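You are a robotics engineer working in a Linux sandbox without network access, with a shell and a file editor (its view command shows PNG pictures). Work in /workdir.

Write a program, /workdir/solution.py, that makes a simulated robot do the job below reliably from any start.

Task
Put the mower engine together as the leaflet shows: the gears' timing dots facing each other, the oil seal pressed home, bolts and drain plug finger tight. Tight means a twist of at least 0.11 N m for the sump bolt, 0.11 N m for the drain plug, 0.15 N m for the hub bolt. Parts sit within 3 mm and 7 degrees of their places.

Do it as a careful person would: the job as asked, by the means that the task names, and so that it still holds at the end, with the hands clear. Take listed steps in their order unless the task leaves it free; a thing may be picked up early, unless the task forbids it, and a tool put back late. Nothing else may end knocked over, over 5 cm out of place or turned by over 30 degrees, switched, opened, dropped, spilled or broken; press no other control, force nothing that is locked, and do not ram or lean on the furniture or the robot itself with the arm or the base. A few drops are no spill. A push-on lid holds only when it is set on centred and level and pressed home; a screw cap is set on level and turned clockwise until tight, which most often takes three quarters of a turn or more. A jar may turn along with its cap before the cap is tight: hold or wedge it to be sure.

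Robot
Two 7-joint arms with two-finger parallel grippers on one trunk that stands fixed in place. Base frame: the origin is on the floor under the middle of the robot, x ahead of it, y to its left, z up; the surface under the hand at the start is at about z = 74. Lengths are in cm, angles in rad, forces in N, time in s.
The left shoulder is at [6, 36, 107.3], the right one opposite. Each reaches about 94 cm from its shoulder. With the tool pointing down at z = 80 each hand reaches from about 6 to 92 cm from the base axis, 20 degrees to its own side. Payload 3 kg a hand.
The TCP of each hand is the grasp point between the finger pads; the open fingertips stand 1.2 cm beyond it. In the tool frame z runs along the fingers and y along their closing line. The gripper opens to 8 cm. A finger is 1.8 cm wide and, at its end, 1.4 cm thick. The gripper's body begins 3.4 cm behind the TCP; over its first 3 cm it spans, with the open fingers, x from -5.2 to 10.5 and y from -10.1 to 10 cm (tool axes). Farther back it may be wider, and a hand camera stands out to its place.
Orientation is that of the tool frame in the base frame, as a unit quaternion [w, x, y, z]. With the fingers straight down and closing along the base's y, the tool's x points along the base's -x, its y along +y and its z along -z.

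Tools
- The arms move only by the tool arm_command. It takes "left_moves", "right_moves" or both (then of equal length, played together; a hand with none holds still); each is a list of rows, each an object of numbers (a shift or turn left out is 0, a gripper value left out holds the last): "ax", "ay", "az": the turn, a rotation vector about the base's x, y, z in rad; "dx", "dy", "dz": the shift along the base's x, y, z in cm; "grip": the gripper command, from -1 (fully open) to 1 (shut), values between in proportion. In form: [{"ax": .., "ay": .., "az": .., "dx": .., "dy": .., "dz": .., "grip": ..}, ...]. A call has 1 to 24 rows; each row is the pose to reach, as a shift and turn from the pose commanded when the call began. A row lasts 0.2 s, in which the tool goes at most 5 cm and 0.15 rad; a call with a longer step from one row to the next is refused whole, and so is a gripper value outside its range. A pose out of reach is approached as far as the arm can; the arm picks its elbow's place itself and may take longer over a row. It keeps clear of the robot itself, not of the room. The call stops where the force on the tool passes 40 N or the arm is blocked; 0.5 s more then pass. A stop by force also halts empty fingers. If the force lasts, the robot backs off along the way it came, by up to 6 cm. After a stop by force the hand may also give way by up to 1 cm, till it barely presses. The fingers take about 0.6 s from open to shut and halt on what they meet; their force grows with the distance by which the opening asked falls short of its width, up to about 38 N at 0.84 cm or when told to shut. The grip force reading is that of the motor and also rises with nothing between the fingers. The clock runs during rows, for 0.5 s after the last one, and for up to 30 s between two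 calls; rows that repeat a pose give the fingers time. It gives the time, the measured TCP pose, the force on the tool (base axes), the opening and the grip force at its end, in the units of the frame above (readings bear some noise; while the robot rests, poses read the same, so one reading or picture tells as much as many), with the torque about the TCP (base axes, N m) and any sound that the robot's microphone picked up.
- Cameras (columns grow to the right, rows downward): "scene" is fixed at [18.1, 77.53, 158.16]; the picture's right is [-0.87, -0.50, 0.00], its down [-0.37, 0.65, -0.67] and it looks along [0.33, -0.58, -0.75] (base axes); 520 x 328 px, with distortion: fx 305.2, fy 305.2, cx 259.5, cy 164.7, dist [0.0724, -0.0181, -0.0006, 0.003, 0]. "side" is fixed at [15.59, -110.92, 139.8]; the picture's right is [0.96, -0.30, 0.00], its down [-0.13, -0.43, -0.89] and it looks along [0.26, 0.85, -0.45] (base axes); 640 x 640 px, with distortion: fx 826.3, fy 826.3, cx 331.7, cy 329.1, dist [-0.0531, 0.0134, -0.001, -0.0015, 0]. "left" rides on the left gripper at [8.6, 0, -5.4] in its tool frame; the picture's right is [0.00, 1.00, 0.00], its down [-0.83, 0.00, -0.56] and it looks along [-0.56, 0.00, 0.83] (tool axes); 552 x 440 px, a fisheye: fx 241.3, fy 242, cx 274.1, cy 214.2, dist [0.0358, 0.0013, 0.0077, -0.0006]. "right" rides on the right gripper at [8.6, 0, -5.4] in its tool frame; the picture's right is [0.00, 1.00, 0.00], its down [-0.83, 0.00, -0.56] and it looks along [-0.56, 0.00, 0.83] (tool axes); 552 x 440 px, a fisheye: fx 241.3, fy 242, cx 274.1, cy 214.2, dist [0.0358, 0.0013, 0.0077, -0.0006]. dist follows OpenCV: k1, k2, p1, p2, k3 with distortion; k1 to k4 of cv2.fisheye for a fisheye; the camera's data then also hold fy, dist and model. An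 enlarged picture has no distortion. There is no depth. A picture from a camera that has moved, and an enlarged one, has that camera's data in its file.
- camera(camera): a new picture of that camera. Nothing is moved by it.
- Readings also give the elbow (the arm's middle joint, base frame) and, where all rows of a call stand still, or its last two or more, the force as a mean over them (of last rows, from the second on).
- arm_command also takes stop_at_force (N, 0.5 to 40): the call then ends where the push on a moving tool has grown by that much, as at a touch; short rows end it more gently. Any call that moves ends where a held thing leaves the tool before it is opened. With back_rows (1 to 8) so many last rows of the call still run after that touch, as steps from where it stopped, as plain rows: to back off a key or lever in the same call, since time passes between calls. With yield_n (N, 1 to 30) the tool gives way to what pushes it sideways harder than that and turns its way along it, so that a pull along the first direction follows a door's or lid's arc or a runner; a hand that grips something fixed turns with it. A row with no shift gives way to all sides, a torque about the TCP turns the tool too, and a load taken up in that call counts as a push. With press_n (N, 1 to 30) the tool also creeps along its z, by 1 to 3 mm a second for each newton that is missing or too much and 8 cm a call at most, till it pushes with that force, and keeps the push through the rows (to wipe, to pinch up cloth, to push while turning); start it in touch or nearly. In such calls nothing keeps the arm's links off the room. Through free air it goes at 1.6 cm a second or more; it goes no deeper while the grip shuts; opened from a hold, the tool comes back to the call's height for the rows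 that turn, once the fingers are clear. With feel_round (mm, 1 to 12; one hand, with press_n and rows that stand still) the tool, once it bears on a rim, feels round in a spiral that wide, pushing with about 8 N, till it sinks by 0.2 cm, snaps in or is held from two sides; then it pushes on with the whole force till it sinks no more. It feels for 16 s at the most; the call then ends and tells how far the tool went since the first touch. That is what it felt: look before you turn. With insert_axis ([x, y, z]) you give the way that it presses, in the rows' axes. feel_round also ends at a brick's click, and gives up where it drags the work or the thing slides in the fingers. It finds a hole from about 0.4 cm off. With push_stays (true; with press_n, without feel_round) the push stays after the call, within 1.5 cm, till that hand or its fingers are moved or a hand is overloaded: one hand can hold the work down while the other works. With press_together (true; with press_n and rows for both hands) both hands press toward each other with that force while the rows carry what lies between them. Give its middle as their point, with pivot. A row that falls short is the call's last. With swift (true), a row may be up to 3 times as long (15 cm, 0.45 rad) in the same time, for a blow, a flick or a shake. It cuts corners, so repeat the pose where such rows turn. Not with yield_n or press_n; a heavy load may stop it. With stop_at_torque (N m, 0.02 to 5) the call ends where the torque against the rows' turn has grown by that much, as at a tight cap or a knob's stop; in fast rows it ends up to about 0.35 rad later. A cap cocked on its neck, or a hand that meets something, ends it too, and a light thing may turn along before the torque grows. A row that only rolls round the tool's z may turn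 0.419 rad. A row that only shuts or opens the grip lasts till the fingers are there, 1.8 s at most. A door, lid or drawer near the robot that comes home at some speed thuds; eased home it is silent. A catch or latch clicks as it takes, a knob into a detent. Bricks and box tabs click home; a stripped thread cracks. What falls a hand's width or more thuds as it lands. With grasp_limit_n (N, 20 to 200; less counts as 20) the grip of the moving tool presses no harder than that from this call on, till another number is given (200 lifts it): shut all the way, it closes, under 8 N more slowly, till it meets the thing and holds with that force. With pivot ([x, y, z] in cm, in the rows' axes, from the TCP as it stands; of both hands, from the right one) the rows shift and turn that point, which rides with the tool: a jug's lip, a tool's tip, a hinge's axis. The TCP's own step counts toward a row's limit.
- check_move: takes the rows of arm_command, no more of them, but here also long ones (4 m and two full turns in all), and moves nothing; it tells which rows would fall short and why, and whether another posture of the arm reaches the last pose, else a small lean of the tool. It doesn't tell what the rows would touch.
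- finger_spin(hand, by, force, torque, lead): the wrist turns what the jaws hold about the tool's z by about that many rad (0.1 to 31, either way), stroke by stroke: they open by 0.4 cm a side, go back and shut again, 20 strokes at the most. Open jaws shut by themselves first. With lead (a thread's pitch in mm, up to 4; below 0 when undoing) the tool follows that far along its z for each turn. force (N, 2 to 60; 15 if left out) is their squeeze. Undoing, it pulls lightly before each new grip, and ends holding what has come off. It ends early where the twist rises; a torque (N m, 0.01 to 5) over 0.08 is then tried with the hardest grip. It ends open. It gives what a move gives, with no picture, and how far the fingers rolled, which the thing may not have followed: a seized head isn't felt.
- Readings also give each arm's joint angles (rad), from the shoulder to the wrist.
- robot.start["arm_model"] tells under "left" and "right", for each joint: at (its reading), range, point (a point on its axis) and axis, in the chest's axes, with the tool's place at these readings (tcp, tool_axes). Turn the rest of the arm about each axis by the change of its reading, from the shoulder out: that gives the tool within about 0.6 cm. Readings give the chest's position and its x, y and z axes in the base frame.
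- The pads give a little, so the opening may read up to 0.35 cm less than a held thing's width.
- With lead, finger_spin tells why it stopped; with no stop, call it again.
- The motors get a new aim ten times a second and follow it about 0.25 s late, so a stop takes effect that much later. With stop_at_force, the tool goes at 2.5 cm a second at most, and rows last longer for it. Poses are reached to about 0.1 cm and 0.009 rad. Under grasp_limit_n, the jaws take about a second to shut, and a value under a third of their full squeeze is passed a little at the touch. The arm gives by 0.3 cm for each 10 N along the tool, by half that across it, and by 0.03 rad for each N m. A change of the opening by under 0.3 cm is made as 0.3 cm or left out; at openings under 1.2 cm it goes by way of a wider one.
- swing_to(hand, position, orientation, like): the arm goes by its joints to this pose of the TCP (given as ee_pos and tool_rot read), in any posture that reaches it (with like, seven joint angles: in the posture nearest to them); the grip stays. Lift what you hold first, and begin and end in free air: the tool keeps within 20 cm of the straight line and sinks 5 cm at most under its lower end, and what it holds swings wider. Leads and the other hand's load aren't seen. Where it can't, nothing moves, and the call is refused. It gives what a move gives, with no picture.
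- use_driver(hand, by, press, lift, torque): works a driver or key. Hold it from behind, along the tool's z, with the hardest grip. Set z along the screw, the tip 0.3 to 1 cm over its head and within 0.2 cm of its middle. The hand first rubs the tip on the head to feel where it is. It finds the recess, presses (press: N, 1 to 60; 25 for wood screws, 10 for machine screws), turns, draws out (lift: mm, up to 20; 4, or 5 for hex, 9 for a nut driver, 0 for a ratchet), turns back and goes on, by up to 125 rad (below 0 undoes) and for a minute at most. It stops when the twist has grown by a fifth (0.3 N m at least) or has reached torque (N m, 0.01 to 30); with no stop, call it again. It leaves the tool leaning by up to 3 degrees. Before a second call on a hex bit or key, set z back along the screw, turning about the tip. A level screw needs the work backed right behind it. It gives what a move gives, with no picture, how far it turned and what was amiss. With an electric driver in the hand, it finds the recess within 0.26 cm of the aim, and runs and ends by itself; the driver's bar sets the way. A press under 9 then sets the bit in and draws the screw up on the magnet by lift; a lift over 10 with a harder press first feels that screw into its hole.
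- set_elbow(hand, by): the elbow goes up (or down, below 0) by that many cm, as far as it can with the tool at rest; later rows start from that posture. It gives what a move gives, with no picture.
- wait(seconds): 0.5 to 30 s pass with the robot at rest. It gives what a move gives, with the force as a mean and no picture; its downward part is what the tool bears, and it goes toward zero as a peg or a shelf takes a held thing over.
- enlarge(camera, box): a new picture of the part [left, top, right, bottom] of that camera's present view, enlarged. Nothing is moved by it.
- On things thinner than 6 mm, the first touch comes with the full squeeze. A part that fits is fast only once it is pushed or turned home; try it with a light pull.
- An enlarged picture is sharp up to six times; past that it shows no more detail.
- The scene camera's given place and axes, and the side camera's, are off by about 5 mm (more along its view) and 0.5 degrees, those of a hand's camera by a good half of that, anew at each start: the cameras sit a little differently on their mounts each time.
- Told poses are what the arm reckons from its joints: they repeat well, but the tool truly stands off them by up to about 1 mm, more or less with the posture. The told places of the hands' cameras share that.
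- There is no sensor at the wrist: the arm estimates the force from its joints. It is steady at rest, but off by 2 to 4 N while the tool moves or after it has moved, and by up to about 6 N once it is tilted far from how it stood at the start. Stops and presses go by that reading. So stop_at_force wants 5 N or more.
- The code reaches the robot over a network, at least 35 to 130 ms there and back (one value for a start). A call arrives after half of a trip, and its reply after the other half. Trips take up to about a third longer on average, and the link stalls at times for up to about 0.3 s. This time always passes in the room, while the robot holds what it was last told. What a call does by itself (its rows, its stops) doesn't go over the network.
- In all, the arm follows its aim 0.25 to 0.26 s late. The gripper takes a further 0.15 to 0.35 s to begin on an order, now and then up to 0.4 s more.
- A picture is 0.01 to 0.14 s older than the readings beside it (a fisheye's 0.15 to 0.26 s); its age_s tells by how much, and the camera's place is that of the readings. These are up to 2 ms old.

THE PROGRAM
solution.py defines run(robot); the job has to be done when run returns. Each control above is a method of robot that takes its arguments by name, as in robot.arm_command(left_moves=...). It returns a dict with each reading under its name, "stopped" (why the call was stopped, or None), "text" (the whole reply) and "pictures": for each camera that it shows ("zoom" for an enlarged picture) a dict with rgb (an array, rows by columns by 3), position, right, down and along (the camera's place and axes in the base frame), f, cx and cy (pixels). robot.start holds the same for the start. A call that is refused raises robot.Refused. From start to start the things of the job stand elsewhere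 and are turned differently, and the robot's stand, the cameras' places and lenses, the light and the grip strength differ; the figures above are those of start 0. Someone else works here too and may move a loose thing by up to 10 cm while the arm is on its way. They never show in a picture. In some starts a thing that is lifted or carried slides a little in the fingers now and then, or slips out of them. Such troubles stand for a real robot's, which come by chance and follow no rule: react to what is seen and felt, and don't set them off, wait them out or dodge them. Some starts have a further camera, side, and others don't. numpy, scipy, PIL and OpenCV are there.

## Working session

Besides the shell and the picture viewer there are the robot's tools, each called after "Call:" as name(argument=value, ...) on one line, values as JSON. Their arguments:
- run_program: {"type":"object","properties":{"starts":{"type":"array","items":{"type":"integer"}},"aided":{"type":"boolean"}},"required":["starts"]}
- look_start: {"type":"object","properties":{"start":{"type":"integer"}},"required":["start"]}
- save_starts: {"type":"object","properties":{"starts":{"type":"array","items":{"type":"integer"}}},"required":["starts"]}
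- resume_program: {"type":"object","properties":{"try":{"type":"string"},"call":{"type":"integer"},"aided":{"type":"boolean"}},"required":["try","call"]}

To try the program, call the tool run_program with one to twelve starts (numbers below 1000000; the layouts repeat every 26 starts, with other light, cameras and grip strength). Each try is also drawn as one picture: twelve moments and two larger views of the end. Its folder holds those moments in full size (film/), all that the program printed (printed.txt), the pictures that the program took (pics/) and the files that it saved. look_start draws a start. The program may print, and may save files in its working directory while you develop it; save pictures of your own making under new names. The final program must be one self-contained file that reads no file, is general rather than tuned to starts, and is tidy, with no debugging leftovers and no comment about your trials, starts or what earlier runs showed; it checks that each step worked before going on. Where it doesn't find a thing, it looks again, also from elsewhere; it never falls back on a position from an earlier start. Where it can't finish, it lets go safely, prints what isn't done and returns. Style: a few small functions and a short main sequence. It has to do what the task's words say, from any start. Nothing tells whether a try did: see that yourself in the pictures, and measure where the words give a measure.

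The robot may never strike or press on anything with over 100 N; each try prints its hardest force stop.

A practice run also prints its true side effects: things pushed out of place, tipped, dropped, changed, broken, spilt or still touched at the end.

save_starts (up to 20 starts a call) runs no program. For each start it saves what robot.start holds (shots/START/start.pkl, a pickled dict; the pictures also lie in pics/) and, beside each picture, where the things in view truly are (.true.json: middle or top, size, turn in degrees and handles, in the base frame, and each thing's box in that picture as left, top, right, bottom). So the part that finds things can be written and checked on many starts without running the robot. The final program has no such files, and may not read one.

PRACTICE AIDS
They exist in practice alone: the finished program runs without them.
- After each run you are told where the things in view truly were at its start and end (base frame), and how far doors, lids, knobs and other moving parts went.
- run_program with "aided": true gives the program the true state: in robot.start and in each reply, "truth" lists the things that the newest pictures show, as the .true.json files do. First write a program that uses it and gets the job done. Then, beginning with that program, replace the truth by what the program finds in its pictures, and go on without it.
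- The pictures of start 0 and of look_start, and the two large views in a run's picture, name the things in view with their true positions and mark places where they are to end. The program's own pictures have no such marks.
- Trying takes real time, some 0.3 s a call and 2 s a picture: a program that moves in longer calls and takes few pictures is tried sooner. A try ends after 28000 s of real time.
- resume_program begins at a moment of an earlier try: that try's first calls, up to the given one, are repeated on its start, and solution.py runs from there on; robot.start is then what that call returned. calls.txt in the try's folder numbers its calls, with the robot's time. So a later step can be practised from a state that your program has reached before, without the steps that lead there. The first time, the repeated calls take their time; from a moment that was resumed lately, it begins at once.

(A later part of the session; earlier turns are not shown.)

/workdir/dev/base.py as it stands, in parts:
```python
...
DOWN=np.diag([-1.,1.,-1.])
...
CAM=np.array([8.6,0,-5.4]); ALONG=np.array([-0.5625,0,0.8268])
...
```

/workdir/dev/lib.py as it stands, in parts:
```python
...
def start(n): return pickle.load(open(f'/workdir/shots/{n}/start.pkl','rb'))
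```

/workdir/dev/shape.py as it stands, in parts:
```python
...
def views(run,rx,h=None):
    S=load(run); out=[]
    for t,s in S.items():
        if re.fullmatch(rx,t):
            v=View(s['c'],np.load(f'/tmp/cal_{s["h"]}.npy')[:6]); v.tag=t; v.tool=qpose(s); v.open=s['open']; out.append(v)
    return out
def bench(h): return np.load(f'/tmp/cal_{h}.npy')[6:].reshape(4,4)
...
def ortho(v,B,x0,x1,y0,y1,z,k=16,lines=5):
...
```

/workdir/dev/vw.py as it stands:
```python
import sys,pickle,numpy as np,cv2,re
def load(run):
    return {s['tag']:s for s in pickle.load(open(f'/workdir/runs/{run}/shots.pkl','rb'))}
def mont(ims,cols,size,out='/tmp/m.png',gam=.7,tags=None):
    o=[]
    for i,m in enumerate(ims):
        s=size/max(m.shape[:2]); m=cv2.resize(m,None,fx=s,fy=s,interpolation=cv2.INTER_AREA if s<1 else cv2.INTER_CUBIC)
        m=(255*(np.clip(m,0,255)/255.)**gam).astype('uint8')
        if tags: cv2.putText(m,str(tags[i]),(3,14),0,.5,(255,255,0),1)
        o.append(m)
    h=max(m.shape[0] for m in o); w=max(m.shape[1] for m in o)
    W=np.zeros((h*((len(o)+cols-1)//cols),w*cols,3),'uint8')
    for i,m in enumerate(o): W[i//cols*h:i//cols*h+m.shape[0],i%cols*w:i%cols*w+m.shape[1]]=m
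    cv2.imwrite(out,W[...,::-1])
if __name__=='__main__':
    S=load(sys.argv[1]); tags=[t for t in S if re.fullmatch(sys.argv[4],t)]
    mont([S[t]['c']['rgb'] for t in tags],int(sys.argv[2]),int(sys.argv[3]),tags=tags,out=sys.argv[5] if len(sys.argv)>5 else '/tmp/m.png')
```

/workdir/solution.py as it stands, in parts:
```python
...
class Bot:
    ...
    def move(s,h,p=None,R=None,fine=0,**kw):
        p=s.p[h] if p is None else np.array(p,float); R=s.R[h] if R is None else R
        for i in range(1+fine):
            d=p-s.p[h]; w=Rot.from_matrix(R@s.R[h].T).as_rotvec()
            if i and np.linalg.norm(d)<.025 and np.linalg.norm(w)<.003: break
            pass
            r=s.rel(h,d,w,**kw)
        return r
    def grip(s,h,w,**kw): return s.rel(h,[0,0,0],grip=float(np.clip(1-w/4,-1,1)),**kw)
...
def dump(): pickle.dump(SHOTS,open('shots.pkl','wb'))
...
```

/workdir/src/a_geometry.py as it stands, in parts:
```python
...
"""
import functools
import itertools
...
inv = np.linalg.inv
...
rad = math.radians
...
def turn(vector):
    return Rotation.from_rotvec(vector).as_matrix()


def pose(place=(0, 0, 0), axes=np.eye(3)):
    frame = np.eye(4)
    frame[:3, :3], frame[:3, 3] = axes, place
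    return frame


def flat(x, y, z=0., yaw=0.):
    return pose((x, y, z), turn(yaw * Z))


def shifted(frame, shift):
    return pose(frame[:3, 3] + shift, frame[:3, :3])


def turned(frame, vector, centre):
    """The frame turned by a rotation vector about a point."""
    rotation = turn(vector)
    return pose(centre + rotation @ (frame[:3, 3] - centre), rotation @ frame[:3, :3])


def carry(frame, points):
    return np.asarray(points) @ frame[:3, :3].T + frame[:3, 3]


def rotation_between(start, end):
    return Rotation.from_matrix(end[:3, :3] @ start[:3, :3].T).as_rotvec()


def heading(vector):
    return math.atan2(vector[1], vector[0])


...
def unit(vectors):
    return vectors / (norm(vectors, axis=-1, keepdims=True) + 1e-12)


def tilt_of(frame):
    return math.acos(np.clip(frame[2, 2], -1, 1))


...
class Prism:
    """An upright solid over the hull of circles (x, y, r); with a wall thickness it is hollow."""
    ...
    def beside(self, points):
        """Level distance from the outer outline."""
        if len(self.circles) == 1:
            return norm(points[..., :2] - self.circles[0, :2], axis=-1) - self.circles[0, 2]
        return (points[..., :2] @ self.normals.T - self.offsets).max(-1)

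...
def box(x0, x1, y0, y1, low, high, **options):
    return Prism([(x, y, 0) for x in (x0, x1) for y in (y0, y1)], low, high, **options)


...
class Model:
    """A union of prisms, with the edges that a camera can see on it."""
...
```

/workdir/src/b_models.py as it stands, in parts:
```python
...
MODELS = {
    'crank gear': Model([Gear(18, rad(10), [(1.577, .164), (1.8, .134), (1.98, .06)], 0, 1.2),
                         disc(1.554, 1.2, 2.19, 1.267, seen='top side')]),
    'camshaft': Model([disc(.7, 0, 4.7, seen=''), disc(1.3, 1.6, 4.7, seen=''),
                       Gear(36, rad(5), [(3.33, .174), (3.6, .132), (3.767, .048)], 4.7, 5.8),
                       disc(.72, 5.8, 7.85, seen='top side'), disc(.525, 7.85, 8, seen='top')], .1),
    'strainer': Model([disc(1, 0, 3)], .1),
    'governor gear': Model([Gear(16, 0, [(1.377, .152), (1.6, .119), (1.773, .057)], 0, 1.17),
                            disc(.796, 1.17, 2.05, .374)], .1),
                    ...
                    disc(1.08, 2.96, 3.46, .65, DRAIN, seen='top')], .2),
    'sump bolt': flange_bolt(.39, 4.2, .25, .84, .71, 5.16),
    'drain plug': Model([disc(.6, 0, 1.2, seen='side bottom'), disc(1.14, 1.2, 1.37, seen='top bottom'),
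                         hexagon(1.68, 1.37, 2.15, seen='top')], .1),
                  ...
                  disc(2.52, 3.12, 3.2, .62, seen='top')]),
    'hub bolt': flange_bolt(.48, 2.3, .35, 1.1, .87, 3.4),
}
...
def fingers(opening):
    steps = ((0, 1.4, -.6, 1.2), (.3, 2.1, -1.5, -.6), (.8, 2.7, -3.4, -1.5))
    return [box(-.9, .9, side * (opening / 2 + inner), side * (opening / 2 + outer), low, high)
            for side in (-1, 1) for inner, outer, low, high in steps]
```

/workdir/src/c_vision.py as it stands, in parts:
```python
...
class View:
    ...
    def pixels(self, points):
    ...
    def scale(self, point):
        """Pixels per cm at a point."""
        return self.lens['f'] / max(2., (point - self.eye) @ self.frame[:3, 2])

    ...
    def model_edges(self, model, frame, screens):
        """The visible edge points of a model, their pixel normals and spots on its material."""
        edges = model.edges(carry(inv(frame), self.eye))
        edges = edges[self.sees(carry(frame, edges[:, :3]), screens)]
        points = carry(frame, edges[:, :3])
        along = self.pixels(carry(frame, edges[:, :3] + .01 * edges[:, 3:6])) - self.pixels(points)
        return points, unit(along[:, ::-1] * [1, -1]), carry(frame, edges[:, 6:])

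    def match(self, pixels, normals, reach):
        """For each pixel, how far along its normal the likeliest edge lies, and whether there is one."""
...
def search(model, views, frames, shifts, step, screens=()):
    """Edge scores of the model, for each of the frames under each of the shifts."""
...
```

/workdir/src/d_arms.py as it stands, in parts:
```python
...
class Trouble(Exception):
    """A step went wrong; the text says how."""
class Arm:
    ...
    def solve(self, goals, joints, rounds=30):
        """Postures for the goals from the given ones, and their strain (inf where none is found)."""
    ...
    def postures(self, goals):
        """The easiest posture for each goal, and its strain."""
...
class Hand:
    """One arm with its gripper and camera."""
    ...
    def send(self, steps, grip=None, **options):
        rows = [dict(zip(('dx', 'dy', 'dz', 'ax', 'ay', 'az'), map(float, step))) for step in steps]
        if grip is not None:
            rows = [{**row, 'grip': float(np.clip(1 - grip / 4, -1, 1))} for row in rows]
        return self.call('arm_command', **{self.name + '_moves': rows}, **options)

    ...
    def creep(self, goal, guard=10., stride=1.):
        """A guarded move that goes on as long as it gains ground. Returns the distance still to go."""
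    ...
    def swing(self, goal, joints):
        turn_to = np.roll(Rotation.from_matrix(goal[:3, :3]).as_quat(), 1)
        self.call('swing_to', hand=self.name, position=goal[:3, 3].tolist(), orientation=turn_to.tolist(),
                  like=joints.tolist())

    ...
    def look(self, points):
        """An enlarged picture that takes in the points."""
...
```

View /tmp/m.png

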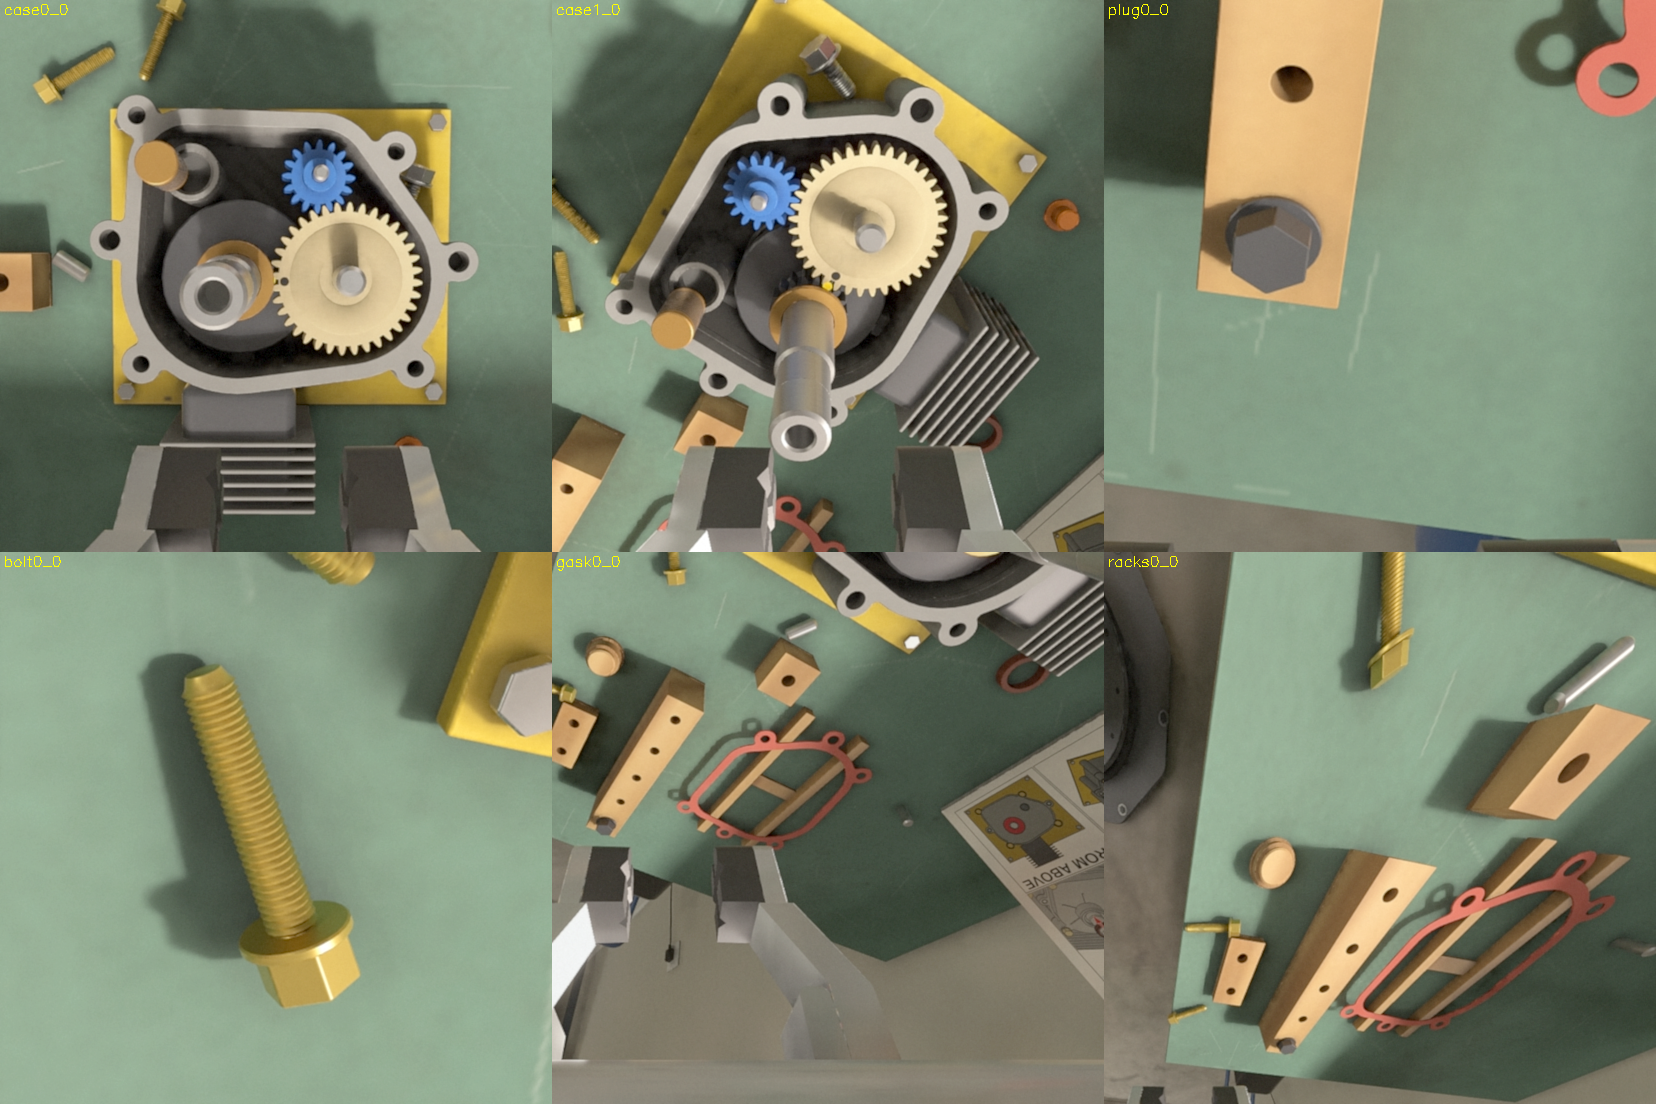

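```bash
cd /workdir && cat > src/e_planning.py <<'E'


# ------------------------------------------------------------------------------------- planning

CRUISE = 34
Fit = collections.namedtuple('Fit', 'seats mouth tips width drop spins grip_at', defaults=(24, (0, 0)))
FITS = {  # where a part sits and first meets the engine; how it is gripped, and how far it may slide down by itself
    'crank gear': Fit([(0, 0, 7)], 18.15, 1.28, 3.1, 6, 1),
    'camshaft': Fit([(*CAM, 2.4)], 4.1, 6.2, 1.44, .3, 1),
    'strainer': Fit([(*STRAINER, 6.2)], 7.22, 1.9, 2, .3),
    'governor gear': Fit([(*GOVERNOR, 7)], 10, 1.3, 1.6, .6, 16),
    'washer': Fit([(0, 0, 9.2)], 18.15, .05, 3.8, 6),
    'spool': Fit([(*GOVERNOR, 9.05)], 10, .45, 1.3, .4),
    'dowel': Fit([(*at, 6.8) for at in DOWEL_HOLES], 8, 1.45, 1, .2),
    'gasket': Fit([(0, 0, 8)], 9.2, -.3, .87, .8, 1),
    'cover': Fit([(0, 0, 8.12)], 18.15 - 3, 3.6, 4.36, 2.2, 1),
    'sump bolt': Fit([(*at, 8) for at in BOLT_HOLES], 11.1, 4.45, 1.3, 1.5),
    'drain plug': Fit([(*DRAIN, 11.2)], 11.6, 1.45, 1.7, .2, 6),
    'seal': Fit([(0, 0, 13.5)], 18.15, .2, 3.38, 1),
    'pulley': Fit([(0, 0, 13.9)], 18.15, .6, 4.8, 1),
    'hub': Fit([(0, 0, 15.7)], 18.15, 1.9, 5.2, .3),
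    'hub bolt': Fit([(0, 0, 18)], 18.9, 2.55, 1.55, .4),
}
GASKET_GRIPS = [(-7.92, 3.4, 0.), (5.05, 2.5, rad(7))]
Plan = collections.namedtuple('Plan', 'cost hand grasp seat fetch_joints seat_joints')


class Thing:
    """A part, a fixture or an unknown obstacle, and where it is."""

    def __init__(self, kind, frame, model=None):
        self.kind, self.frame, self.model = kind, frame, model or MODELS[kind]
        self.seated = False

    @property
    def place(self):
        return self.frame[:3, 3]

    @property
    def lying(self):
        return tilt_of(self.frame) > .6

    def blocks(self):
        """Upright prisms from the floor up that cover the thing."""
        lean = math.sin(tilt_of(self.frame))
        for prism in self.model.prisms:
            ends = carry(self.frame, [(x, y, z) for x, y, _ in prism.circles for z in (prism.low, prism.high)])
            radii = np.repeat(prism.circles[:, 2], 2) + .1 * isinstance(prism, Gear)
            circles = np.c_[ends[:, :2], radii][::1 if lean > .1 else 2]
            yield Prism(circles, 0, (ends[:, 2] + lean * radii).max(), None if lean > .1 else prism.wall)

    def corners(self, margin):
        """Points round the thing, to aim a picture at."""
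        middles = carry(self.frame, [(x, y, z) for prism in self.model.prisms for x, y, _ in prism.circles
                                     for z in (prism.low, prism.high)])
        radii = np.array([r for prism in self.model.prisms for r in prism.circles[:, 2] for _ in range(2)])
        ways = np.r_[np.eye(3), -np.eye(3)] @ self.frame[:3, :3].T
        reach = radii[:, None] * [1, 1, 0, 1, 1, 0] + margin
        return (middles[:, None] + reach[..., None] * ways).reshape(-1, 3)


@functools.cache
def hand_skin(opening):
    """Points on the hand, each with the room that it needs."""
    pads = Model(fingers(opening)).skin(.35)
    return np.r_[np.c_[pads, np.where(pads[:, 2] > -1, .03, .12)], np.c_[BODY_SKIN, np.full(len(BODY_SKIN), .3)]]


def sides(blocks, points, reach):
    """For each block near the points: the block, which points, and their level distance from it."""
    low, high = points.min(0) - reach, points.max(0) + reach
    for block in blocks:
        if block.high > low[2] and (abs(np.clip(block.middle, low[:2], high[:2]) - block.middle) < block.radius).all():
            near = np.flatnonzero(points[:, 2] < block.high + reach)
            near = near[(abs(points[near, :2] - block.middle) < block.radius + reach).all(1)]
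            side = block.beside(points[near])
            yield block, near, np.maximum(side, -side - block.wall) if block.wall else side


def crowding(blocks, points, room):
    """A cost for each set of points: it grows as they near the blocks, and is inf where one lacks its room."""
    count, size = points.shape[:2]
    points, cost = points.reshape(-1, 3), np.zeros(count)
    for block, near, side in sides(blocks, points, 2 + room.max()):
        above, gaps = points[near, 2] - block.high, np.full(count, 9.)
        np.minimum.at(gaps, near // size, np.hypot(np.maximum(side, 0), np.maximum(above, 0)) - room[near % size])
        cost += np.where(gaps < 0, np.inf, np.exp(-abs(gaps) / .4))
    return cost


def lift_needed(blocks, points, room):
    """How far each set of points has to rise for every point to have its room above the blocks."""
    count, size = points.shape[:2]
    points, lift = points.reshape(-1, 3), np.zeros(count)
    for block, near, side in sides(blocks, points, room.max()):
        need = room[near % size]
        np.maximum.at(lift, near // size, (side < need) * (block.high + need - points[near, 2]))
    return lift


def spread(tools, points):
    return points[:, :3] @ tools[:, :3, :3].mT + tools[:, None, :3, 3]


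def raised(frames, lifts):
    frames = frames.copy()
    frames[..., 2, 3] += lifts
    return frames


def spins(count):
    return np.array([flat(0, 0, 0, k * 2 * math.pi / count) for k in range(count)])


def upright_grasp(tips, tilt):
    """The tool over the z axis, leaning about its closing line, with its lowest corner at a height."""
    low, aside = 1.2 * math.cos(tilt) + .9 * abs(math.sin(tilt)), 1.2 * abs(math.sin(tilt)) - .9 * math.cos(tilt)
    return pose((math.copysign(max(aside, 0), tilt), 0, tips + low), turn(tilt * Y)) @ DOWN


def grasp_families(thing, floor):
    """Sets of tool poses in the thing's frame, each with a cost; those of one set differ only by a spin."""
    fit = FITS[thing.kind]
    if thing.lying:
        along = flat(0, 0, 0, heading(thing.frame[:3, 2]))
        face = carry(thing.frame, (0, 0, fit.tips))
        for lean, flip in itertools.product(np.radians([50, 40, 30, 15, 0]), spins(2)):
            back = .9 * math.cos(lean) + 1.2 * math.sin(lean)
            tool = along @ pose((back, 0, 0), turn(lean * Y)) @ flip @ DOWN
            height = max(floor + .08, face[2] - 1.2) + 1.2 * math.cos(lean) + .9 * math.sin(lean)
            yield (inv(thing.frame) @ shifted(tool, (*face[:2], height)))[None], 2 * abs(lean - .7)
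        return
    for tilt in np.radians([0, 15, -15, 30, -30, 40, -40, 50, -50]):
        grasp = upright_grasp(fit.tips, tilt)
        if thing.kind == 'gasket':
            yield np.array([flat(x, y, 0, yaw + side) @ grasp for x, y, yaw in GASKET_GRIPS
                            for side in (-math.pi / 2, math.pi / 2)]), 2 * abs(tilt)
        else:
            yield spins(6 if thing.kind == 'drain plug' else 24) @ grasp, 2 * abs(tilt)


class Scene:
    """What is known of the bench, and the hands that work on it."""

    def __init__(self, hands, bench):
        self.hands, self.bench, self.level = hands, bench, bench[2, 3]
        self.case = Thing('case', bench, CASE)
        self.things = [self.case, Thing('racks', bench, RACKS)]

    def blocks(self, but=None):
        top = box(-200, 200, -200, 200, 0, self.level)
        return [top, *(block for thing in self.things if thing is not but for block in thing.blocks())]

    def screens(self, but=None):
        return [(thing.model, thing.frame) for thing in self.things if thing is not but]

    def floor(self, point):
        """The height of what a loose thing at this point rests on."""
        return self.level + PLATE.high * (PLATE.beside(carry(inv(self.bench), point)) < .3)

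    def reach(self, hand, tools, costs, blocks):
        """Adds the arm's strain to the costs of tool poses; gives the postures at cruising height too."""
        costs, joints, open_ones = costs.copy(), np.zeros((len(tools), 7)), np.flatnonzero(np.isfinite(costs))
        if len(open_ones):
            tools = tools[open_ones]
            low, strain = hand.arm.postures(tools)
            joints[open_ones], above = hand.arm.solve(raised(tools, self.level + CRUISE - tools[:, 2, 3]), low)
            balls = hand.arm.balls(low)
            costs[open_ones] += strain + above + crowding(blocks, balls, np.full(balls.shape[1], 6.))
        return costs, joints

    def releases(self, kind, tools, blocks):
        """The lowest free tool poses above these, and their costs."""
        fit = FITS[kind]
        skin = hand_skin(fit.width + .5)
        lifts = lift_needed(blocks, spread(tools, skin), skin[:, 3] + .1)
        tools = raised(tools, lifts)
        cost = crowding(blocks, spread(tools, skin), skin[:, 3]) + .3 * lifts
        return tools, np.where(lifts > fit.drop, np.inf, cost)

    def plan(self, thing, seat, hands=None):
        """The best way for one hand to bring a thing to a seat, or None."""
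        fit, before, after = FITS[thing.kind], self.blocks(), self.blocks(thing)
        skin, best = hand_skin(fit.width + .9), Plan(np.inf, *[None] * 5)
        for grasps, base in grasp_families(thing, self.floor(thing.place)):
            tools = thing.frame @ grasps
            crowd = base + crowding(after if thing.lying else before, spread(tools, skin), skin[:, 3])
            for hand in hands or self.hands:
                fetch, joints = self.reach(hand, tools, crowd, before)
                some = np.flatnonzero(fetch < best.cost) if fit.spins == 1 else np.repeat(fetch.argmin(), fit.spins)
                if fetch.min() < best.cost:
                    ends, cost = self.releases(thing.kind, seat @ spins(fit.spins) @ grasps[some], after)
                    cost, end_joints = self.reach(hand, ends, cost + fetch[some], after)
                    k = cost.argmin()
                    if cost[k] < best.cost:
                        grasp = grasps[some[k]]
                        best = Plan(cost[k], hand, grasp, ends[k] @ inv(grasp), joints[some[k]], end_joints[k])
        return best if best.hand else None
E
sed -i 's/^import functools$/import collections\nimport functools/' src/a_geometry.py
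cat > dev/p1.py <<'E'
from lib import *
class R: start=start(0)
rd=dict(R.start); hands=[Hand(R,n,rd) for n in ('left','right')]
exec(open('/workdir/dev/guess0.py').read())
sc=guess0(hands)
def desc(T): 
    z=T[:3,2]; return f'{T[:3,3]-sc.bench[:3,3]} tilt {np.degrees(np.arccos(-z[2])):.0f} cam side {np.degrees(heading(T[:3,0])):.0f} camz {T[2,0]:.2f}'
for kind,fit in FITS.items():
    for s in fit.seats:
        th=[t for t in sc.things if t.kind==kind and not t.seated][0]
        seat=sc.bench@pose(s); t0=time.time(); p=sc.plan(th,seat)
        if p: print(f'{kind:14s} {time.time()-t0:.1f}s cost {p.cost:.2f} {p.hand.name} drop {p.seat[2,3]-seat[2,3]:.2f} | pick',desc(th.frame@p.grasp),'| put',desc(p.seat@p.grasp))
        else: print(kind,'NO PLAN')
        th.frame=seat; th.seated=True
E
cat > dev/guess0.py <<'E'
def guess0(hands,B=None):
    sc=Scene(hands,flat(52.98,2.76,73.96) if B is None else B); z=sc.level
    def add(k,x,y,h=0,yaw=-90): sc.things.append(Thing(k,flat(x,y,z+h,rad(yaw+90))))
    add('crank gear',74.43,35.13,0,-44); add('camshaft',45.16,25.63,0,4); add('governor gear',70.9,15.2,0,104); add('spool',64.6,13.25)
    add('strainer',42.7,-25.3); add('washer',39.5,-18.5,1.4); add('dowel',38.4,-10.7); add('dowel',75.2,-19.3)
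    add('gasket',62.7,-26.17,1.2); add('cover',47.37,42.68,0,-100.3); add('pulley',73.2,25); add('hub',55.8,26.7); add('seal',70.29,-2.47)
    add('drain plug',47.1,-34.6,3.55)
    def bolt(k,c,yaw,tilt,half):
        T=flat(*c,rad(yaw))@pose(axes=turn(rad(tilt)*Y)); sc.things.append(Thing(k,T@pose((0,0,-half))))
    for c,yaw in BOLTS0: bolt('sump bolt',c,yaw,83,2.58)
    bolt('hub bolt',(49.7,12.4,z+1.0),162.9,80,0)
    leaf=Model([box(24+k,50,-24,24,0,2.2*k+2.2) for k in range(12)])
    sc.things.append(Thing('leaflet',sc.bench,leaf))
    return sc
BOLTS0=[((40.7,-7.6,74.62),-63),((35.9,-24.2,74.62),162),((35.1,-35.5,74.62),-121),((36.5,-3,74.62),-157)]
E
python3 - <<'E'
import sys; sys.path.insert(0,'/workdir/dev')
from shape import *
V=views('010_start0','(case0|racks0|bolt0|gask0|plug0)_(0|full)'); B=bench('right')
ims=[ortho(v,B,-22,2.1,-44,6.1,.6,k=16) for v in V if v.tag in('case0_full','racks0_0','gask0_full','racks0_full')]
mont(ims,2,800,gam=.8)
E
cd dev && python3 p1.py
```

```text
crank gear     0.9s cost 4.56 left drop 5.67 | pick [21.45 32.37  2.48] tilt nan cam side 151 camz 0.00 | put [ 0.    0.   15.15] tilt nan cam side 105 camz 0.00
camshaft       0.7s cost 1.76 right drop 0.00 | pick [-7.82  22.87   7.592] tilt 15 cam side -41 camz 0.26 | put [0.    5.4   9.992] tilt 15 cam side -135 camz 0.26
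strainer       0.8s cost 2.19 left drop 0.03 | pick [-10.28  -28.06    3.292] tilt 15 cam side -0 camz 0.26 | put [-5.39  -2.4    9.522] tilt 15 cam side 60 camz 0.26
governor gear  1.3s cost 3.11 left drop 0.00 | pick [17.92  12.44   2.692] tilt 15 cam side 179 camz 0.26 | put [-5.01   4.04   9.692] tilt 15 cam side 7 camz 0.26
washer         1.2s cost 3.52 left drop 4.70 | pick [-13.48 -21.26   2.65] tilt 0 cam side 180 camz 0.00 | put [ 0.    0.   15.15] tilt 0 cam side -150 camz 0.00
spool          1.5s cost 3.08 left drop 0.00 | pick [11.62  10.49   1.842] tilt 15 cam side 30 camz -0.26 | put [-5.01   4.04  10.892] tilt 15 cam side 150 camz -0.26
dowel          1.0s cost 2.03 left drop 0.00 | pick [-14.58 -13.46   2.65] tilt 0 cam side -165 camz 0.00 | put [-1.924 -6.307  9.45 ] tilt 0 cam side 105 camz 0.00
dowel          1.0s cost 3.08 right drop 0.00 | pick [ 22.22  -22.06    2.842] tilt 15 cam side 180 camz -0.26 | put [-0.872 11.05   9.642] tilt 15 cam side -60 camz -0.26
gasket         0.3s cost 7.29 right drop 0.35 | pick [ 14.76  -26.349   2.398] tilt 40 cam side -83 camz 0.64 | put [5.04  2.581 9.545] tilt 40 cam side -83 camz 0.64
cover          0.8s cost 3.24 left drop 2.13 | pick [-5.61  39.92   4.992] tilt 15 cam side 65 camz -0.26 | put [ 0.     0.    15.241] tilt 15 cam side 75 camz -0.26
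sump bolt NO PLAN
sump bolt      0.3s cost 1.25 left drop 0.00 | pick [-20.235 -25.935   1.578] tilt 40 cam side -18 camz 0.64 | put [ 5.007  8.965 13.984] tilt 43 cam side -0 camz -0.68
sump bolt      0.3s cost 2.74 right drop 0.00 | pick [-19.546 -41.033   1.569] tilt 30 cam side 59 camz 0.50 | put [ 4.781 -4.942 13.902] tilt 53 cam side -15 camz -0.80
sump bolt      0.3s cost 1.37 left drop 0.00 | pick [-19.533  -7.056   1.578] tilt 40 cam side 23 camz 0.64 | put [-6.047  8.305 13.984] tilt 43 cam side 60 camz -0.68
drain plug     0.4s cost 2.47 right drop 0.00 | pick [ -5.88  -37.36    6.392] tilt 15 cam side 180 camz 0.26 | put [-2.98   5.79  14.042] tilt 15 cam side -60 camz 0.26
seal           1.3s cost 3.57 right drop 0.28 | pick [17.31  -5.23   1.592] tilt 15 cam side 165 camz 0.26 | put [ 0.     0.    15.374] tilt 15 cam side -120 camz 0.26
pulley         1.2s cost 1.86 left drop 0.00 | pick [20.22  22.24   1.992] tilt 15 cam side 180 camz -0.26 | put [ 0.     0.    15.892] tilt 15 cam side -30 camz -0.26
hub            1.0s cost 0.71 left drop 0.00 | pick [ 2.82 23.94  3.1 ] tilt 0 cam side -135 camz 0.00 | put [ 0.   0.  18.8] tilt 0 cam side -150 camz 0.00
hub bolt NO PLAN/workdir/dev/p1.py:7: RuntimeWarning: invalid value encountered in arccos
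  z=T[:3,2]; return f'{T[:3,3]-sc.bench[:3,3]} tilt {np.degrees(np.arccos(-z[2])):.0f} cam side {np.degrees(heading(T[:3,0])):.0f} camz {T[2,0]:.2f}'
```

View /tmp/m.png

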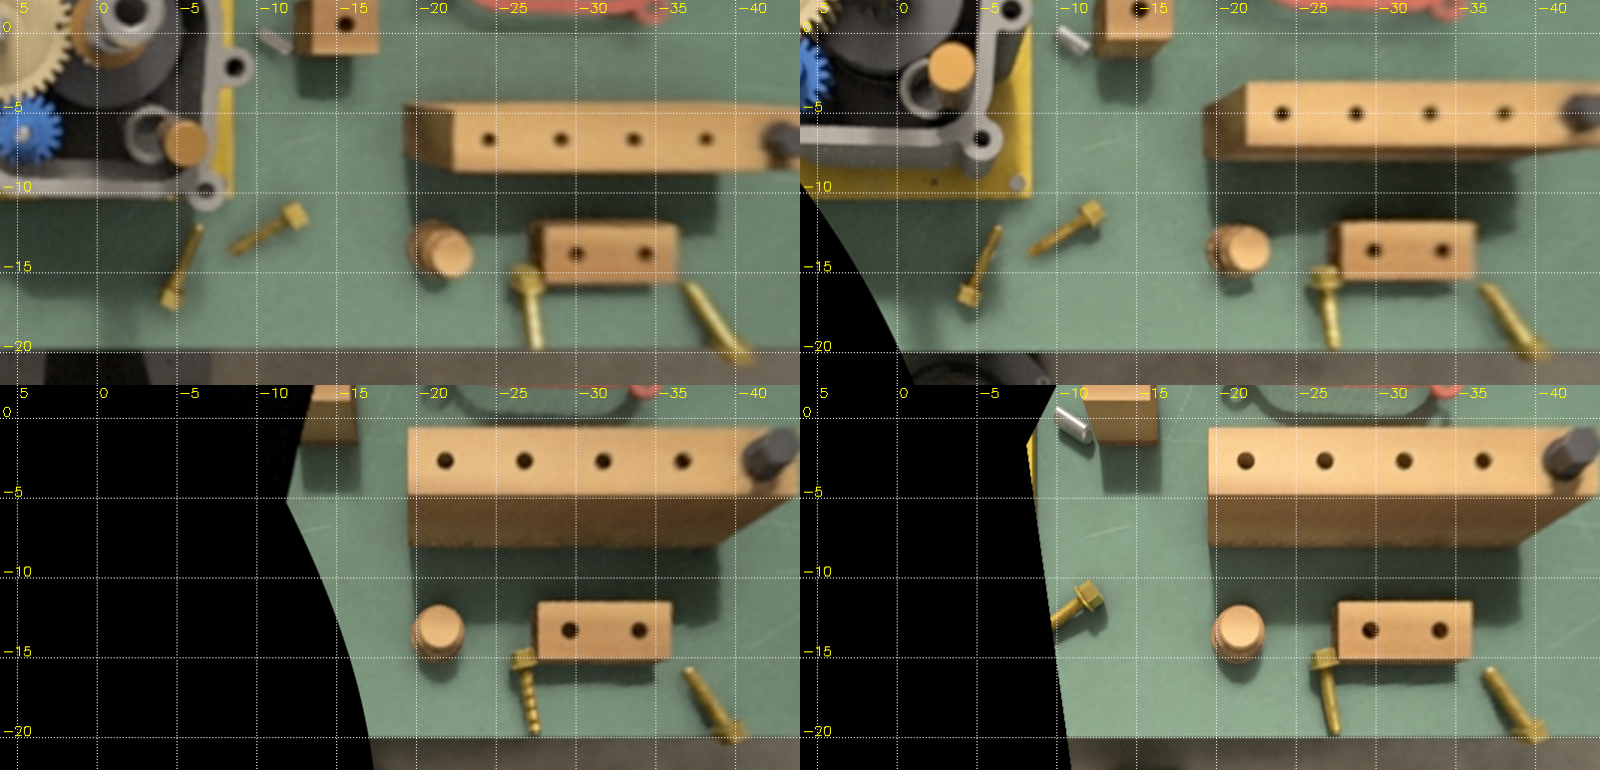

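```bash
cd /workdir && cat > src/f_handling.py <<'E'


# ------------------------------------------------------------------------------------- handling

def rise(scene, hand):
    gap = scene.level + CRUISE - hand.tool[2, 3]
    if gap > 1:
        lifts = np.minimum([.4, 1, 2, 3.5, 6, *range(9, int(gap) + 8, 4)], gap)
        return not hand.send(np.outer(lifts[:np.argmax(lifts) + 1], [0, 0, 1, 0, 0, 0]))['stopped']
    return True


def park(scene, hand):
    goal = pose((30, math.copysign(62, hand.arm.shoulder[1]), scene.level + CRUISE + 4)) @ DOWN
    if norm(goal[:3, 3] - hand.tool[:3, 3]) > 3:
        rise(scene, hand)
        hand.swing(goal, hand.arm.postures(goal[None])[0][0])


def fly(scene, hand, tool, joints):
    """Bring a hand to cruising height above a pose; the other hand makes room first."""
    rise(scene, hand)
    for other in scene.hands:
        if other is not hand:
            park(scene, other)
    hand.swing(raised(tool, scene.level + CRUISE - tool[2, 3]), joints)


def lower(scene, hand, goal, opening=None, last=0.):
    """Down to a pose: briskly through free air, guarded near things and over the last stretch."""
    skin = hand_skin(round(hand.opening, 1))
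    brisk = max(last, scene.level + 11 - goal[2, 3], lift_needed(scene.blocks(), spread(goal[None], skin), skin[:, 3] + 2)[0])
    if hand.tool[2, 3] > goal[2, 3] + brisk + 1:
        hand.move(raised(goal, brisk), stride=4, grip=opening)
    elif opening:
        hand.grip(opening)
    if norm(goal[:3, 3] - hand.tool[:3, 3]) > .15 and hand.creep(goal) > .3:
        raise Trouble('the hand met something on its way down')


def grid(*ranges):
    return np.array(list(itertools.product(*ranges)), float)


def locate(scene, thing, views, span=1.):
    """Fit a resting thing to the pictures, within span of where it was thought to be."""
    screens, centre = scene.screens(thing), (0, 0, thing.model.height / 2)
    keyed, middle = thing.lying or FITS[thing.kind].spins < 24, carry(thing.frame, centre)
    sweep = min(.3, span / thing.model.radius / 4 * (1 + 2 * thing.lying))
    frames = [turned(thing.frame, angle * Z, middle) for angle in (np.linspace(-sweep, sweep, 7) if keyed else [0])]
    steps = np.linspace(-span, span, 21)
    shifts = grid(steps, steps, [0])
    scores = search(thing.model, views, frames, shifts, span / 10, screens) - .03 * norm(shifts, axis=1) / span
    k, j = np.unravel_index(scores.argmax(), scores.shape)
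    frame = shifted(frames[k], shifts[j])
    slack = (.2, .2, .1, 0, .05, .05) if thing.lying else (.2, .2, .05, 0, 0, .03 * keyed)
    axes = turn(heading(frame[:3, 2]) * Z) if thing.lying else np.eye(3)
    frame, share = refine(thing.model, views, frame, slack, max(.12, span / 6), screens, axes, centre)
    if share < .35:
        raise Trouble(f'the {thing.kind} is not where it was')
    thing.frame = frame


def pick(scene, thing, plan):
    hand, fit, views = plan.hand, FITS[thing.kind], []
    fly(scene, hand, thing.frame @ plan.grasp, plan.fetch_joints)
    for height, opening, span in ((11, 8, 1.2), (3.5, None, .3)):
        lower(scene, hand, raised(thing.frame @ plan.grasp, height), opening)
        views.append(hand.look(thing.corners(span + .4)))
        locate(scene, thing, views, span)
    hand.grip(fit.width + .9)
    if hand.creep(thing.frame @ plan.grasp, stride=.5) > .25:
        raise Trouble(f'the fingers did not get down round the {thing.kind}')
    hand.grip(0, grasp_limit_n=20 if thing.kind in ('gasket', 'seal') else 200)
    if not fit.width - .45 < hand.opening < fit.width + .35:
        raise Trouble(f'the fingers missed the {thing.kind}')
    grasp = inv(thing.frame) @ hand.tool
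    scene.things.remove(thing)
    if not rise(scene, hand):
        raise Trouble(f'the {thing.kind} slipped out')
    return grasp


def regard(scene, hand, thing, grasp):
    """Look at the held thing; returns the tool's true pose in the thing's frame."""
    thing.frame = hand.tool @ inv(grasp)
    view, centre = hand.look(thing.corners(.7)), grasp[:3, 3]
    side, up = hand.tool[:3, 1], thing.frame[:3, 2]
    axes = np.c_[unit(np.cross(side, up)), side, up]
    slack = (.15, .03, .06, .015, .05, .04 * (FITS[thing.kind].spins < 24))
    thing.frame, share = refine(thing.model, [view], thing.frame, slack, .3, scene.screens(), axes, centre)
    if share < .3:
        raise Trouble(f'the {thing.kind} is not seen in the hand')
    return inv(thing.frame) @ hand.tool


def sight_case(scene, hand, near, held=()):
    """How far from its known place this hand sees the engine, round a point."""
    view = hand.look(near + 5 * grid((-1, 1), (-1, 1), (0,)))
    target = next((thing for thing in scene.things if thing.kind == 'cover' and thing.seated), scene.case)
    screens = scene.screens(target) + [(thing.model, thing.frame) for thing in held]
    frame, share = refine(target.model, [view], target.frame, (.1, .1, .06, 0, 0, 0), .2, screens)
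    return (frame[:3, 3] - target.place) * (share > .3)


def bring(scene, thing, plan, grasp):
    """Carry the held thing over its seat and line it up; returns the tool's pose with the thing at its lowest."""
    hand, mouth = plan.hand, scene.level + FITS[thing.kind].mouth
    gap = max(0, mouth - plan.seat[2, 3]) + .8
    fly(scene, hand, plan.seat @ grasp, plan.seat_joints)
    lower(scene, hand, raised(plan.seat @ grasp, gap), last=2)
    grasp = regard(scene, hand, thing, grasp)
    offset = sight_case(scene, hand, (*plan.seat[:2, 3], min(mouth, scene.level + 11)), [thing])
    goal = shifted(plan.seat, offset) @ grasp
    hand.move(raised(goal, gap - .4), stride=.5)
    return goal
E
cat > dev/prelude.py <<'E'


# ===================================================================================== DEV ONLY
import pickle, time, os, sys, traceback
np.set_printoptions(precision=3, suppress=True, linewidth=200)
def _show(T): return f'{T[:3,3]-_S["origin"]} yaw {np.degrees(heading(T[:3,0])):.1f} axis {T[:3,2]}'
_S = dict(origin=np.zeros(3), n=0, k=0, fits=[], verbose=True)
class Logged:
    def __init__(s, robot, start=None):
        s._r, s.Refused, s.start = robot, robot.Refused, start or robot.start
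    def __getattr__(s, name):
        f = getattr(s._r, name)
        def call(**kw):
            try: r = f(**kw)
            except s.Refused as e:
                print('   REFUSED', name, {k: v for k, v in kw.items() if not k.endswith('moves')}, e); raise
            _S['n'] += 1; _S['last'] = r
            if name in ('enlarge', 'camera'):
                if r.get('truth'): _S['truth'] = r['truth']
                for p in r['pictures'].values(): p['call'] = _S['n']
                return r
            h = kw.get('hand') or ('left' if 'left_moves' in kw else 'right')
            notes = [l for l in r['text'].split('\n') if not l.startswith(('left_', 'right_', 't:', 'chest', 'stops so')) and 'joints allow' not in l]
            if name == 'check_move': print('   check', notes); return r
            if _S['verbose'] or notes:
                R = Rotation.from_quat(np.roll(r[h + '_tool_rot'], -1)).as_matrix()
                rows = kw.get(h + '_moves'); opt = {k: v for k, v in kw.items() if not k.endswith('moves') and k not in ('hand', 'position', 'orientation', 'like')}
                ask = '' if not rows else f'{len(rows)}x' + str([round(rows[-1].get(k, 0), 2) for k in ('dx', 'dy', 'dz', 'ax', 'ay', 'az')]) + (f' g{4-4*rows[-1]["grip"]:.1f}' if 'grip' in rows[-1] else '')
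                jd = f' dq {np.abs(np.array(kw["like"])-r[h+"_joint angles"]).max():.2f} q {r[h+"_joint angles"]}' if 'like' in kw else ''
                print(f'   {_S["n"]} t{r["t"]:.0f} {name[:5]} {h[0]} {ask} {opt or ""} -> {np.round(np.array(r[h+"_ee_pos"])-_S["origin"],2).tolist()} side {np.degrees(heading(R[:,0])):.0f} tilt {np.degrees(np.arccos(min(1,-R[2,2]))):.1f} F{r[h+"_wrist_force"]} M{r[h+"_ft_torque"]} o{r[h+"_opening"]} g{r[h+"_grasp_force"]}{jd}', *[n[:260] for n in notes])
            return r
        return call
def _name(model):
    return next((k for k, m in MODELS.items() if m is model), 'case' if model is CASE else 'other')
def _overlay(view, model, T, screens):
    im = np.ascontiguousarray((255 * (view.rgb / 255.) ** .7).astype('u1'))
    P, n, _ = view.model_edges(model, T, screens)
    if len(P):
        px = view.pixels(P); sc = view.scale(T[:3, 3]); off, ok = view.match(px, n, max(2, .05 * sc))
        for u, o, f in zip(px, off, ok):
            cv2.circle(im, (int(u[0] * 16), int(u[1] * 16)), 14, (0, 255, 0) if f and abs(o) < max(1, .025 * sc) else (255, 0, 255), -1, cv2.LINE_AA, 4)
    return im
_refine = refine
def refine(model, views, frame, slack, reach=.3, screens=(), *a, **k):
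    T, share = _refine(model, views, frame, slack, reach, screens, *a, **k)
    if _S.get('quiet'): return T, share
    _S['k'] += 1; tag = f'fit_{_S["n"]:04d}_{_S["k"]:03d}_{_name(model).replace(" ", "")}'
    print(f'  {tag} share {share:.2f} at {_show(T)} moved {T[:3,3]-frame[:3,3]} turned {np.degrees(rotation_between(frame,T))}')
    cv2.imwrite(tag + '.jpg', _overlay(views[-1], model, T, screens)[..., ::-1], [1, 85])
    return T, share
_look = Hand.look
def _logged_look(s, *a, **k):
    v = _look(s, *a, **k)
    with open('views.pkl', 'ab') as f: pickle.dump(dict(call=_S['n'], hand=s.name, tool=s.tool, opening=s.opening, mount=s.mount.copy(), lens={k: x for k, x in v.lens.items() if k != 'rgb'}), f)
    return v
Hand.look = _logged_look
def truth(robot, *names):
    r = robot.camera(camera='scene')
    seen = {(t['name'], tuple(t['centre'])): t for t in (r.get('truth') or [])}
    print('  TRUTH', [(t['name'], np.round(np.array(t['centre']) - _S['origin'], 2).tolist(), t['yaw'] + 90, t['tilt']) for t in seen.values() if any(n in t['name'] for n in names)])
def checkpoint(scene, **extra):
    things = [(t.kind, t.frame, t.seated, None if t.kind in MODELS or t.kind in ('case', 'racks') else [(p.circles, p.low, p.high) for p in t.model.prisms]) for t in scene.things]
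    pickle.dump(dict(n=_S['n'], bench=scene.bench, things=things, mounts=[h.mount for h in scene.hands], extra=extra), open(f'state_{_S["n"]:04d}.pkl', 'wb'))
    print('CHECKPOINT', _S['n'], extra)
def restore(robot, path, layout):
    st = pickle.load(open(path, 'rb')); _S['n'] = st['n']
    robot = Logged(robot, pickle.load(open(f'/workdir/shots/{layout}/start.pkl', 'rb')))
    readings = dict(robot.start); hands = [Hand(robot, n, readings) for n in ('left', 'right')]
    for h, m in zip(hands, st['mounts']): h.mount = m
    scene = Scene(hands, st['bench']); _S['origin'] = st['bench'][:3, 3]
    for kind, frame, seated, prisms in st['things'][2:]:
        t = Thing(kind, frame, prisms and Model([Prism(*p) for p in prisms])); t.seated = seated; scene.things.append(t)
    hands[0].call('wait', seconds=.5)
    return robot, scene, st['extra']
E
cat > dev/build.py <<'E'
"""build.py [experiment.py ...]: solution.py = src (+ prelude + experiment files)"""
import sys,glob
s=''.join(open(f).read() for f in sorted(glob.glob('/workdir/src/[a-z]_*.py')))
if len(sys.argv)>1: s+=open('/workdir/dev/prelude.py').read()+''.join('\n'+open('/workdir/dev/'+f).read() for f in sys.argv[1:])
compile(s,'solution.py','exec'); open('/workdir/solution.py','w').write(s); print(len(s.split('\n')),'lines')
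E
cat > dev/x1.py <<'E'
def vantage(scene, hand, point, side, back, height=CRUISE):
    """camera `back` cm from above the point towards `side`, looking at it"""
    tool = flat(*point[:2], scene.level + height, side + math.pi) @ pose((8.6 - back, 0, 0)) @ DOWN
    return tool
def calibrate0(scene):
    for hand in scene.hands:
        views = []
        mid = carry(scene.bench, (-1, 2, 8))
        for side, back, h in ((180, 16, 34), (90, 12, 26), (-90, 12, 26), (180, 3, 26)):
            tool = vantage(scene, hand, mid, rad(side), back, h)
            j, s = hand.arm.postures(tool[None]); print('vantage', side, s)
            if not np.isfinite(s[0]): continue
            fly(scene, hand, tool, j[0]); hand.move(tool)
            views.append(hand.look(mid + 10.5 * grid((-1, 1), (-1, 1), (0,))))
        T, share = refine(CASE, views, scene.bench, (.5, .5, .3, 0, 0, .005, .3, .3, .3, .006, .006, .006), .8)
        hand.mount = views[0].mount; print(hand.name, 'mount', hand.mount, T[:3, 3])
        hand.seen = T
    T = flat(*np.mean([h.seen[:3, 3] for h in scene.hands], 0))
    return T
def install0(robot, scene, kind, k=0, yaw=0., name=None):
    fit = FITS[kind]; seat = scene.bench @ flat(*fit.seats[k], yaw)
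    print('=====', kind)
    plans = [(scene.plan(t, seat), t) for t in scene.things if t.kind == kind and not t.seated]
    plan, thing = min((p for p in plans if p[0]), key=lambda p: p[0].cost)
    hand = plan.hand
    print('  plan', plan.cost, hand.name, 'drop', plan.seat[2, 3] - seat[2, 3])
    grasp = pick(scene, thing, plan)
    goal = bring(scene, thing, plan, grasp); truth(robot, name or kind)
    left = hand.creep(goal, 10, .25); print('  left', left); truth(robot, name or kind)
    hand.grip(fit.width + .7); hand.move(raised(hand.tool, 2), stride=.5); truth(robot, name or kind)
    thing.frame = raised(plan.seat, seat[2, 3] - plan.seat[2, 3]); thing.seated = True; scene.things.append(thing)
    v = hand.look(thing.corners(1))
    refine(thing.model, [v], thing.frame, (.05, .05, .5, 0, 0, .05 * (fit.spins < 24)), .4, scene.screens(thing))
    return hand, thing, goal
def press0(robot, scene, hand, thing, name):
    top = carry(thing.frame, (0, 0, thing.model.height))
    tool = pose(top + 1.2 * Z, turn(heading(hand.tool[:3, 0]) * Z + math.pi * Z)) @ DOWN
    hand.move(raised(hand.tool, 1.5)); hand.move(raised(tool, 3), grip=0); hand.grip(0)
    hand.creep(raised(tool, -.3), 8, .2); truth(robot, name)
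    for f in (10, 20, 30):
        hand.send(np.zeros((8, 6)), press_n=f); truth(robot, name)
    hand.move(raised(hand.tool, -.8), stride=.1); truth(robot, name)
    hand.move(raised(hand.tool, 3)); hand.grip(4)
    v = hand.look(thing.corners(1))
    refine(thing.model, [v], thing.frame, (.02, .02, .5, 0, 0, 0), .4, scene.screens(thing))
def run(robot):
    robot = Logged(robot); readings = dict(robot.start)
    hands = [Hand(robot, n, readings) for n in ('left', 'right')]
    scene = guess0(hands); _S['origin'] = scene.bench[:3, 3]
    B = calibrate0(scene); scene = guess0(hands, B); _S['origin'] = B[:3, 3]
    checkpoint(scene)
    for kind, k, name in (('crank gear', 0, None), ('camshaft', 0, None), ('strainer', 0, None), ('governor gear', 0, None), ('washer', 0, None), ('spool', 0, None), ('dowel', 0, None), ('dowel', 1, None), ('gasket', 0, None), ('cover', 0, None)):
        try:
            hand, thing, goal = install0(robot, scene, kind, k, rad(3.9) * (kind == 'governor gear'))
            if kind in ('strainer', 'dowel'): press0(robot, scene, hand, thing, kind)
            rise(scene, hand)
        except (Trouble, robot.Refused) as e:
            print('TROUBLE', e); break
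        checkpoint(scene, done=kind)
E
python3 dev/build.py guess0.py x1.py && cp solution.py /tmp/s.py && cd /tmp && python3 -c "import s"
```

```text
1054 lines
```

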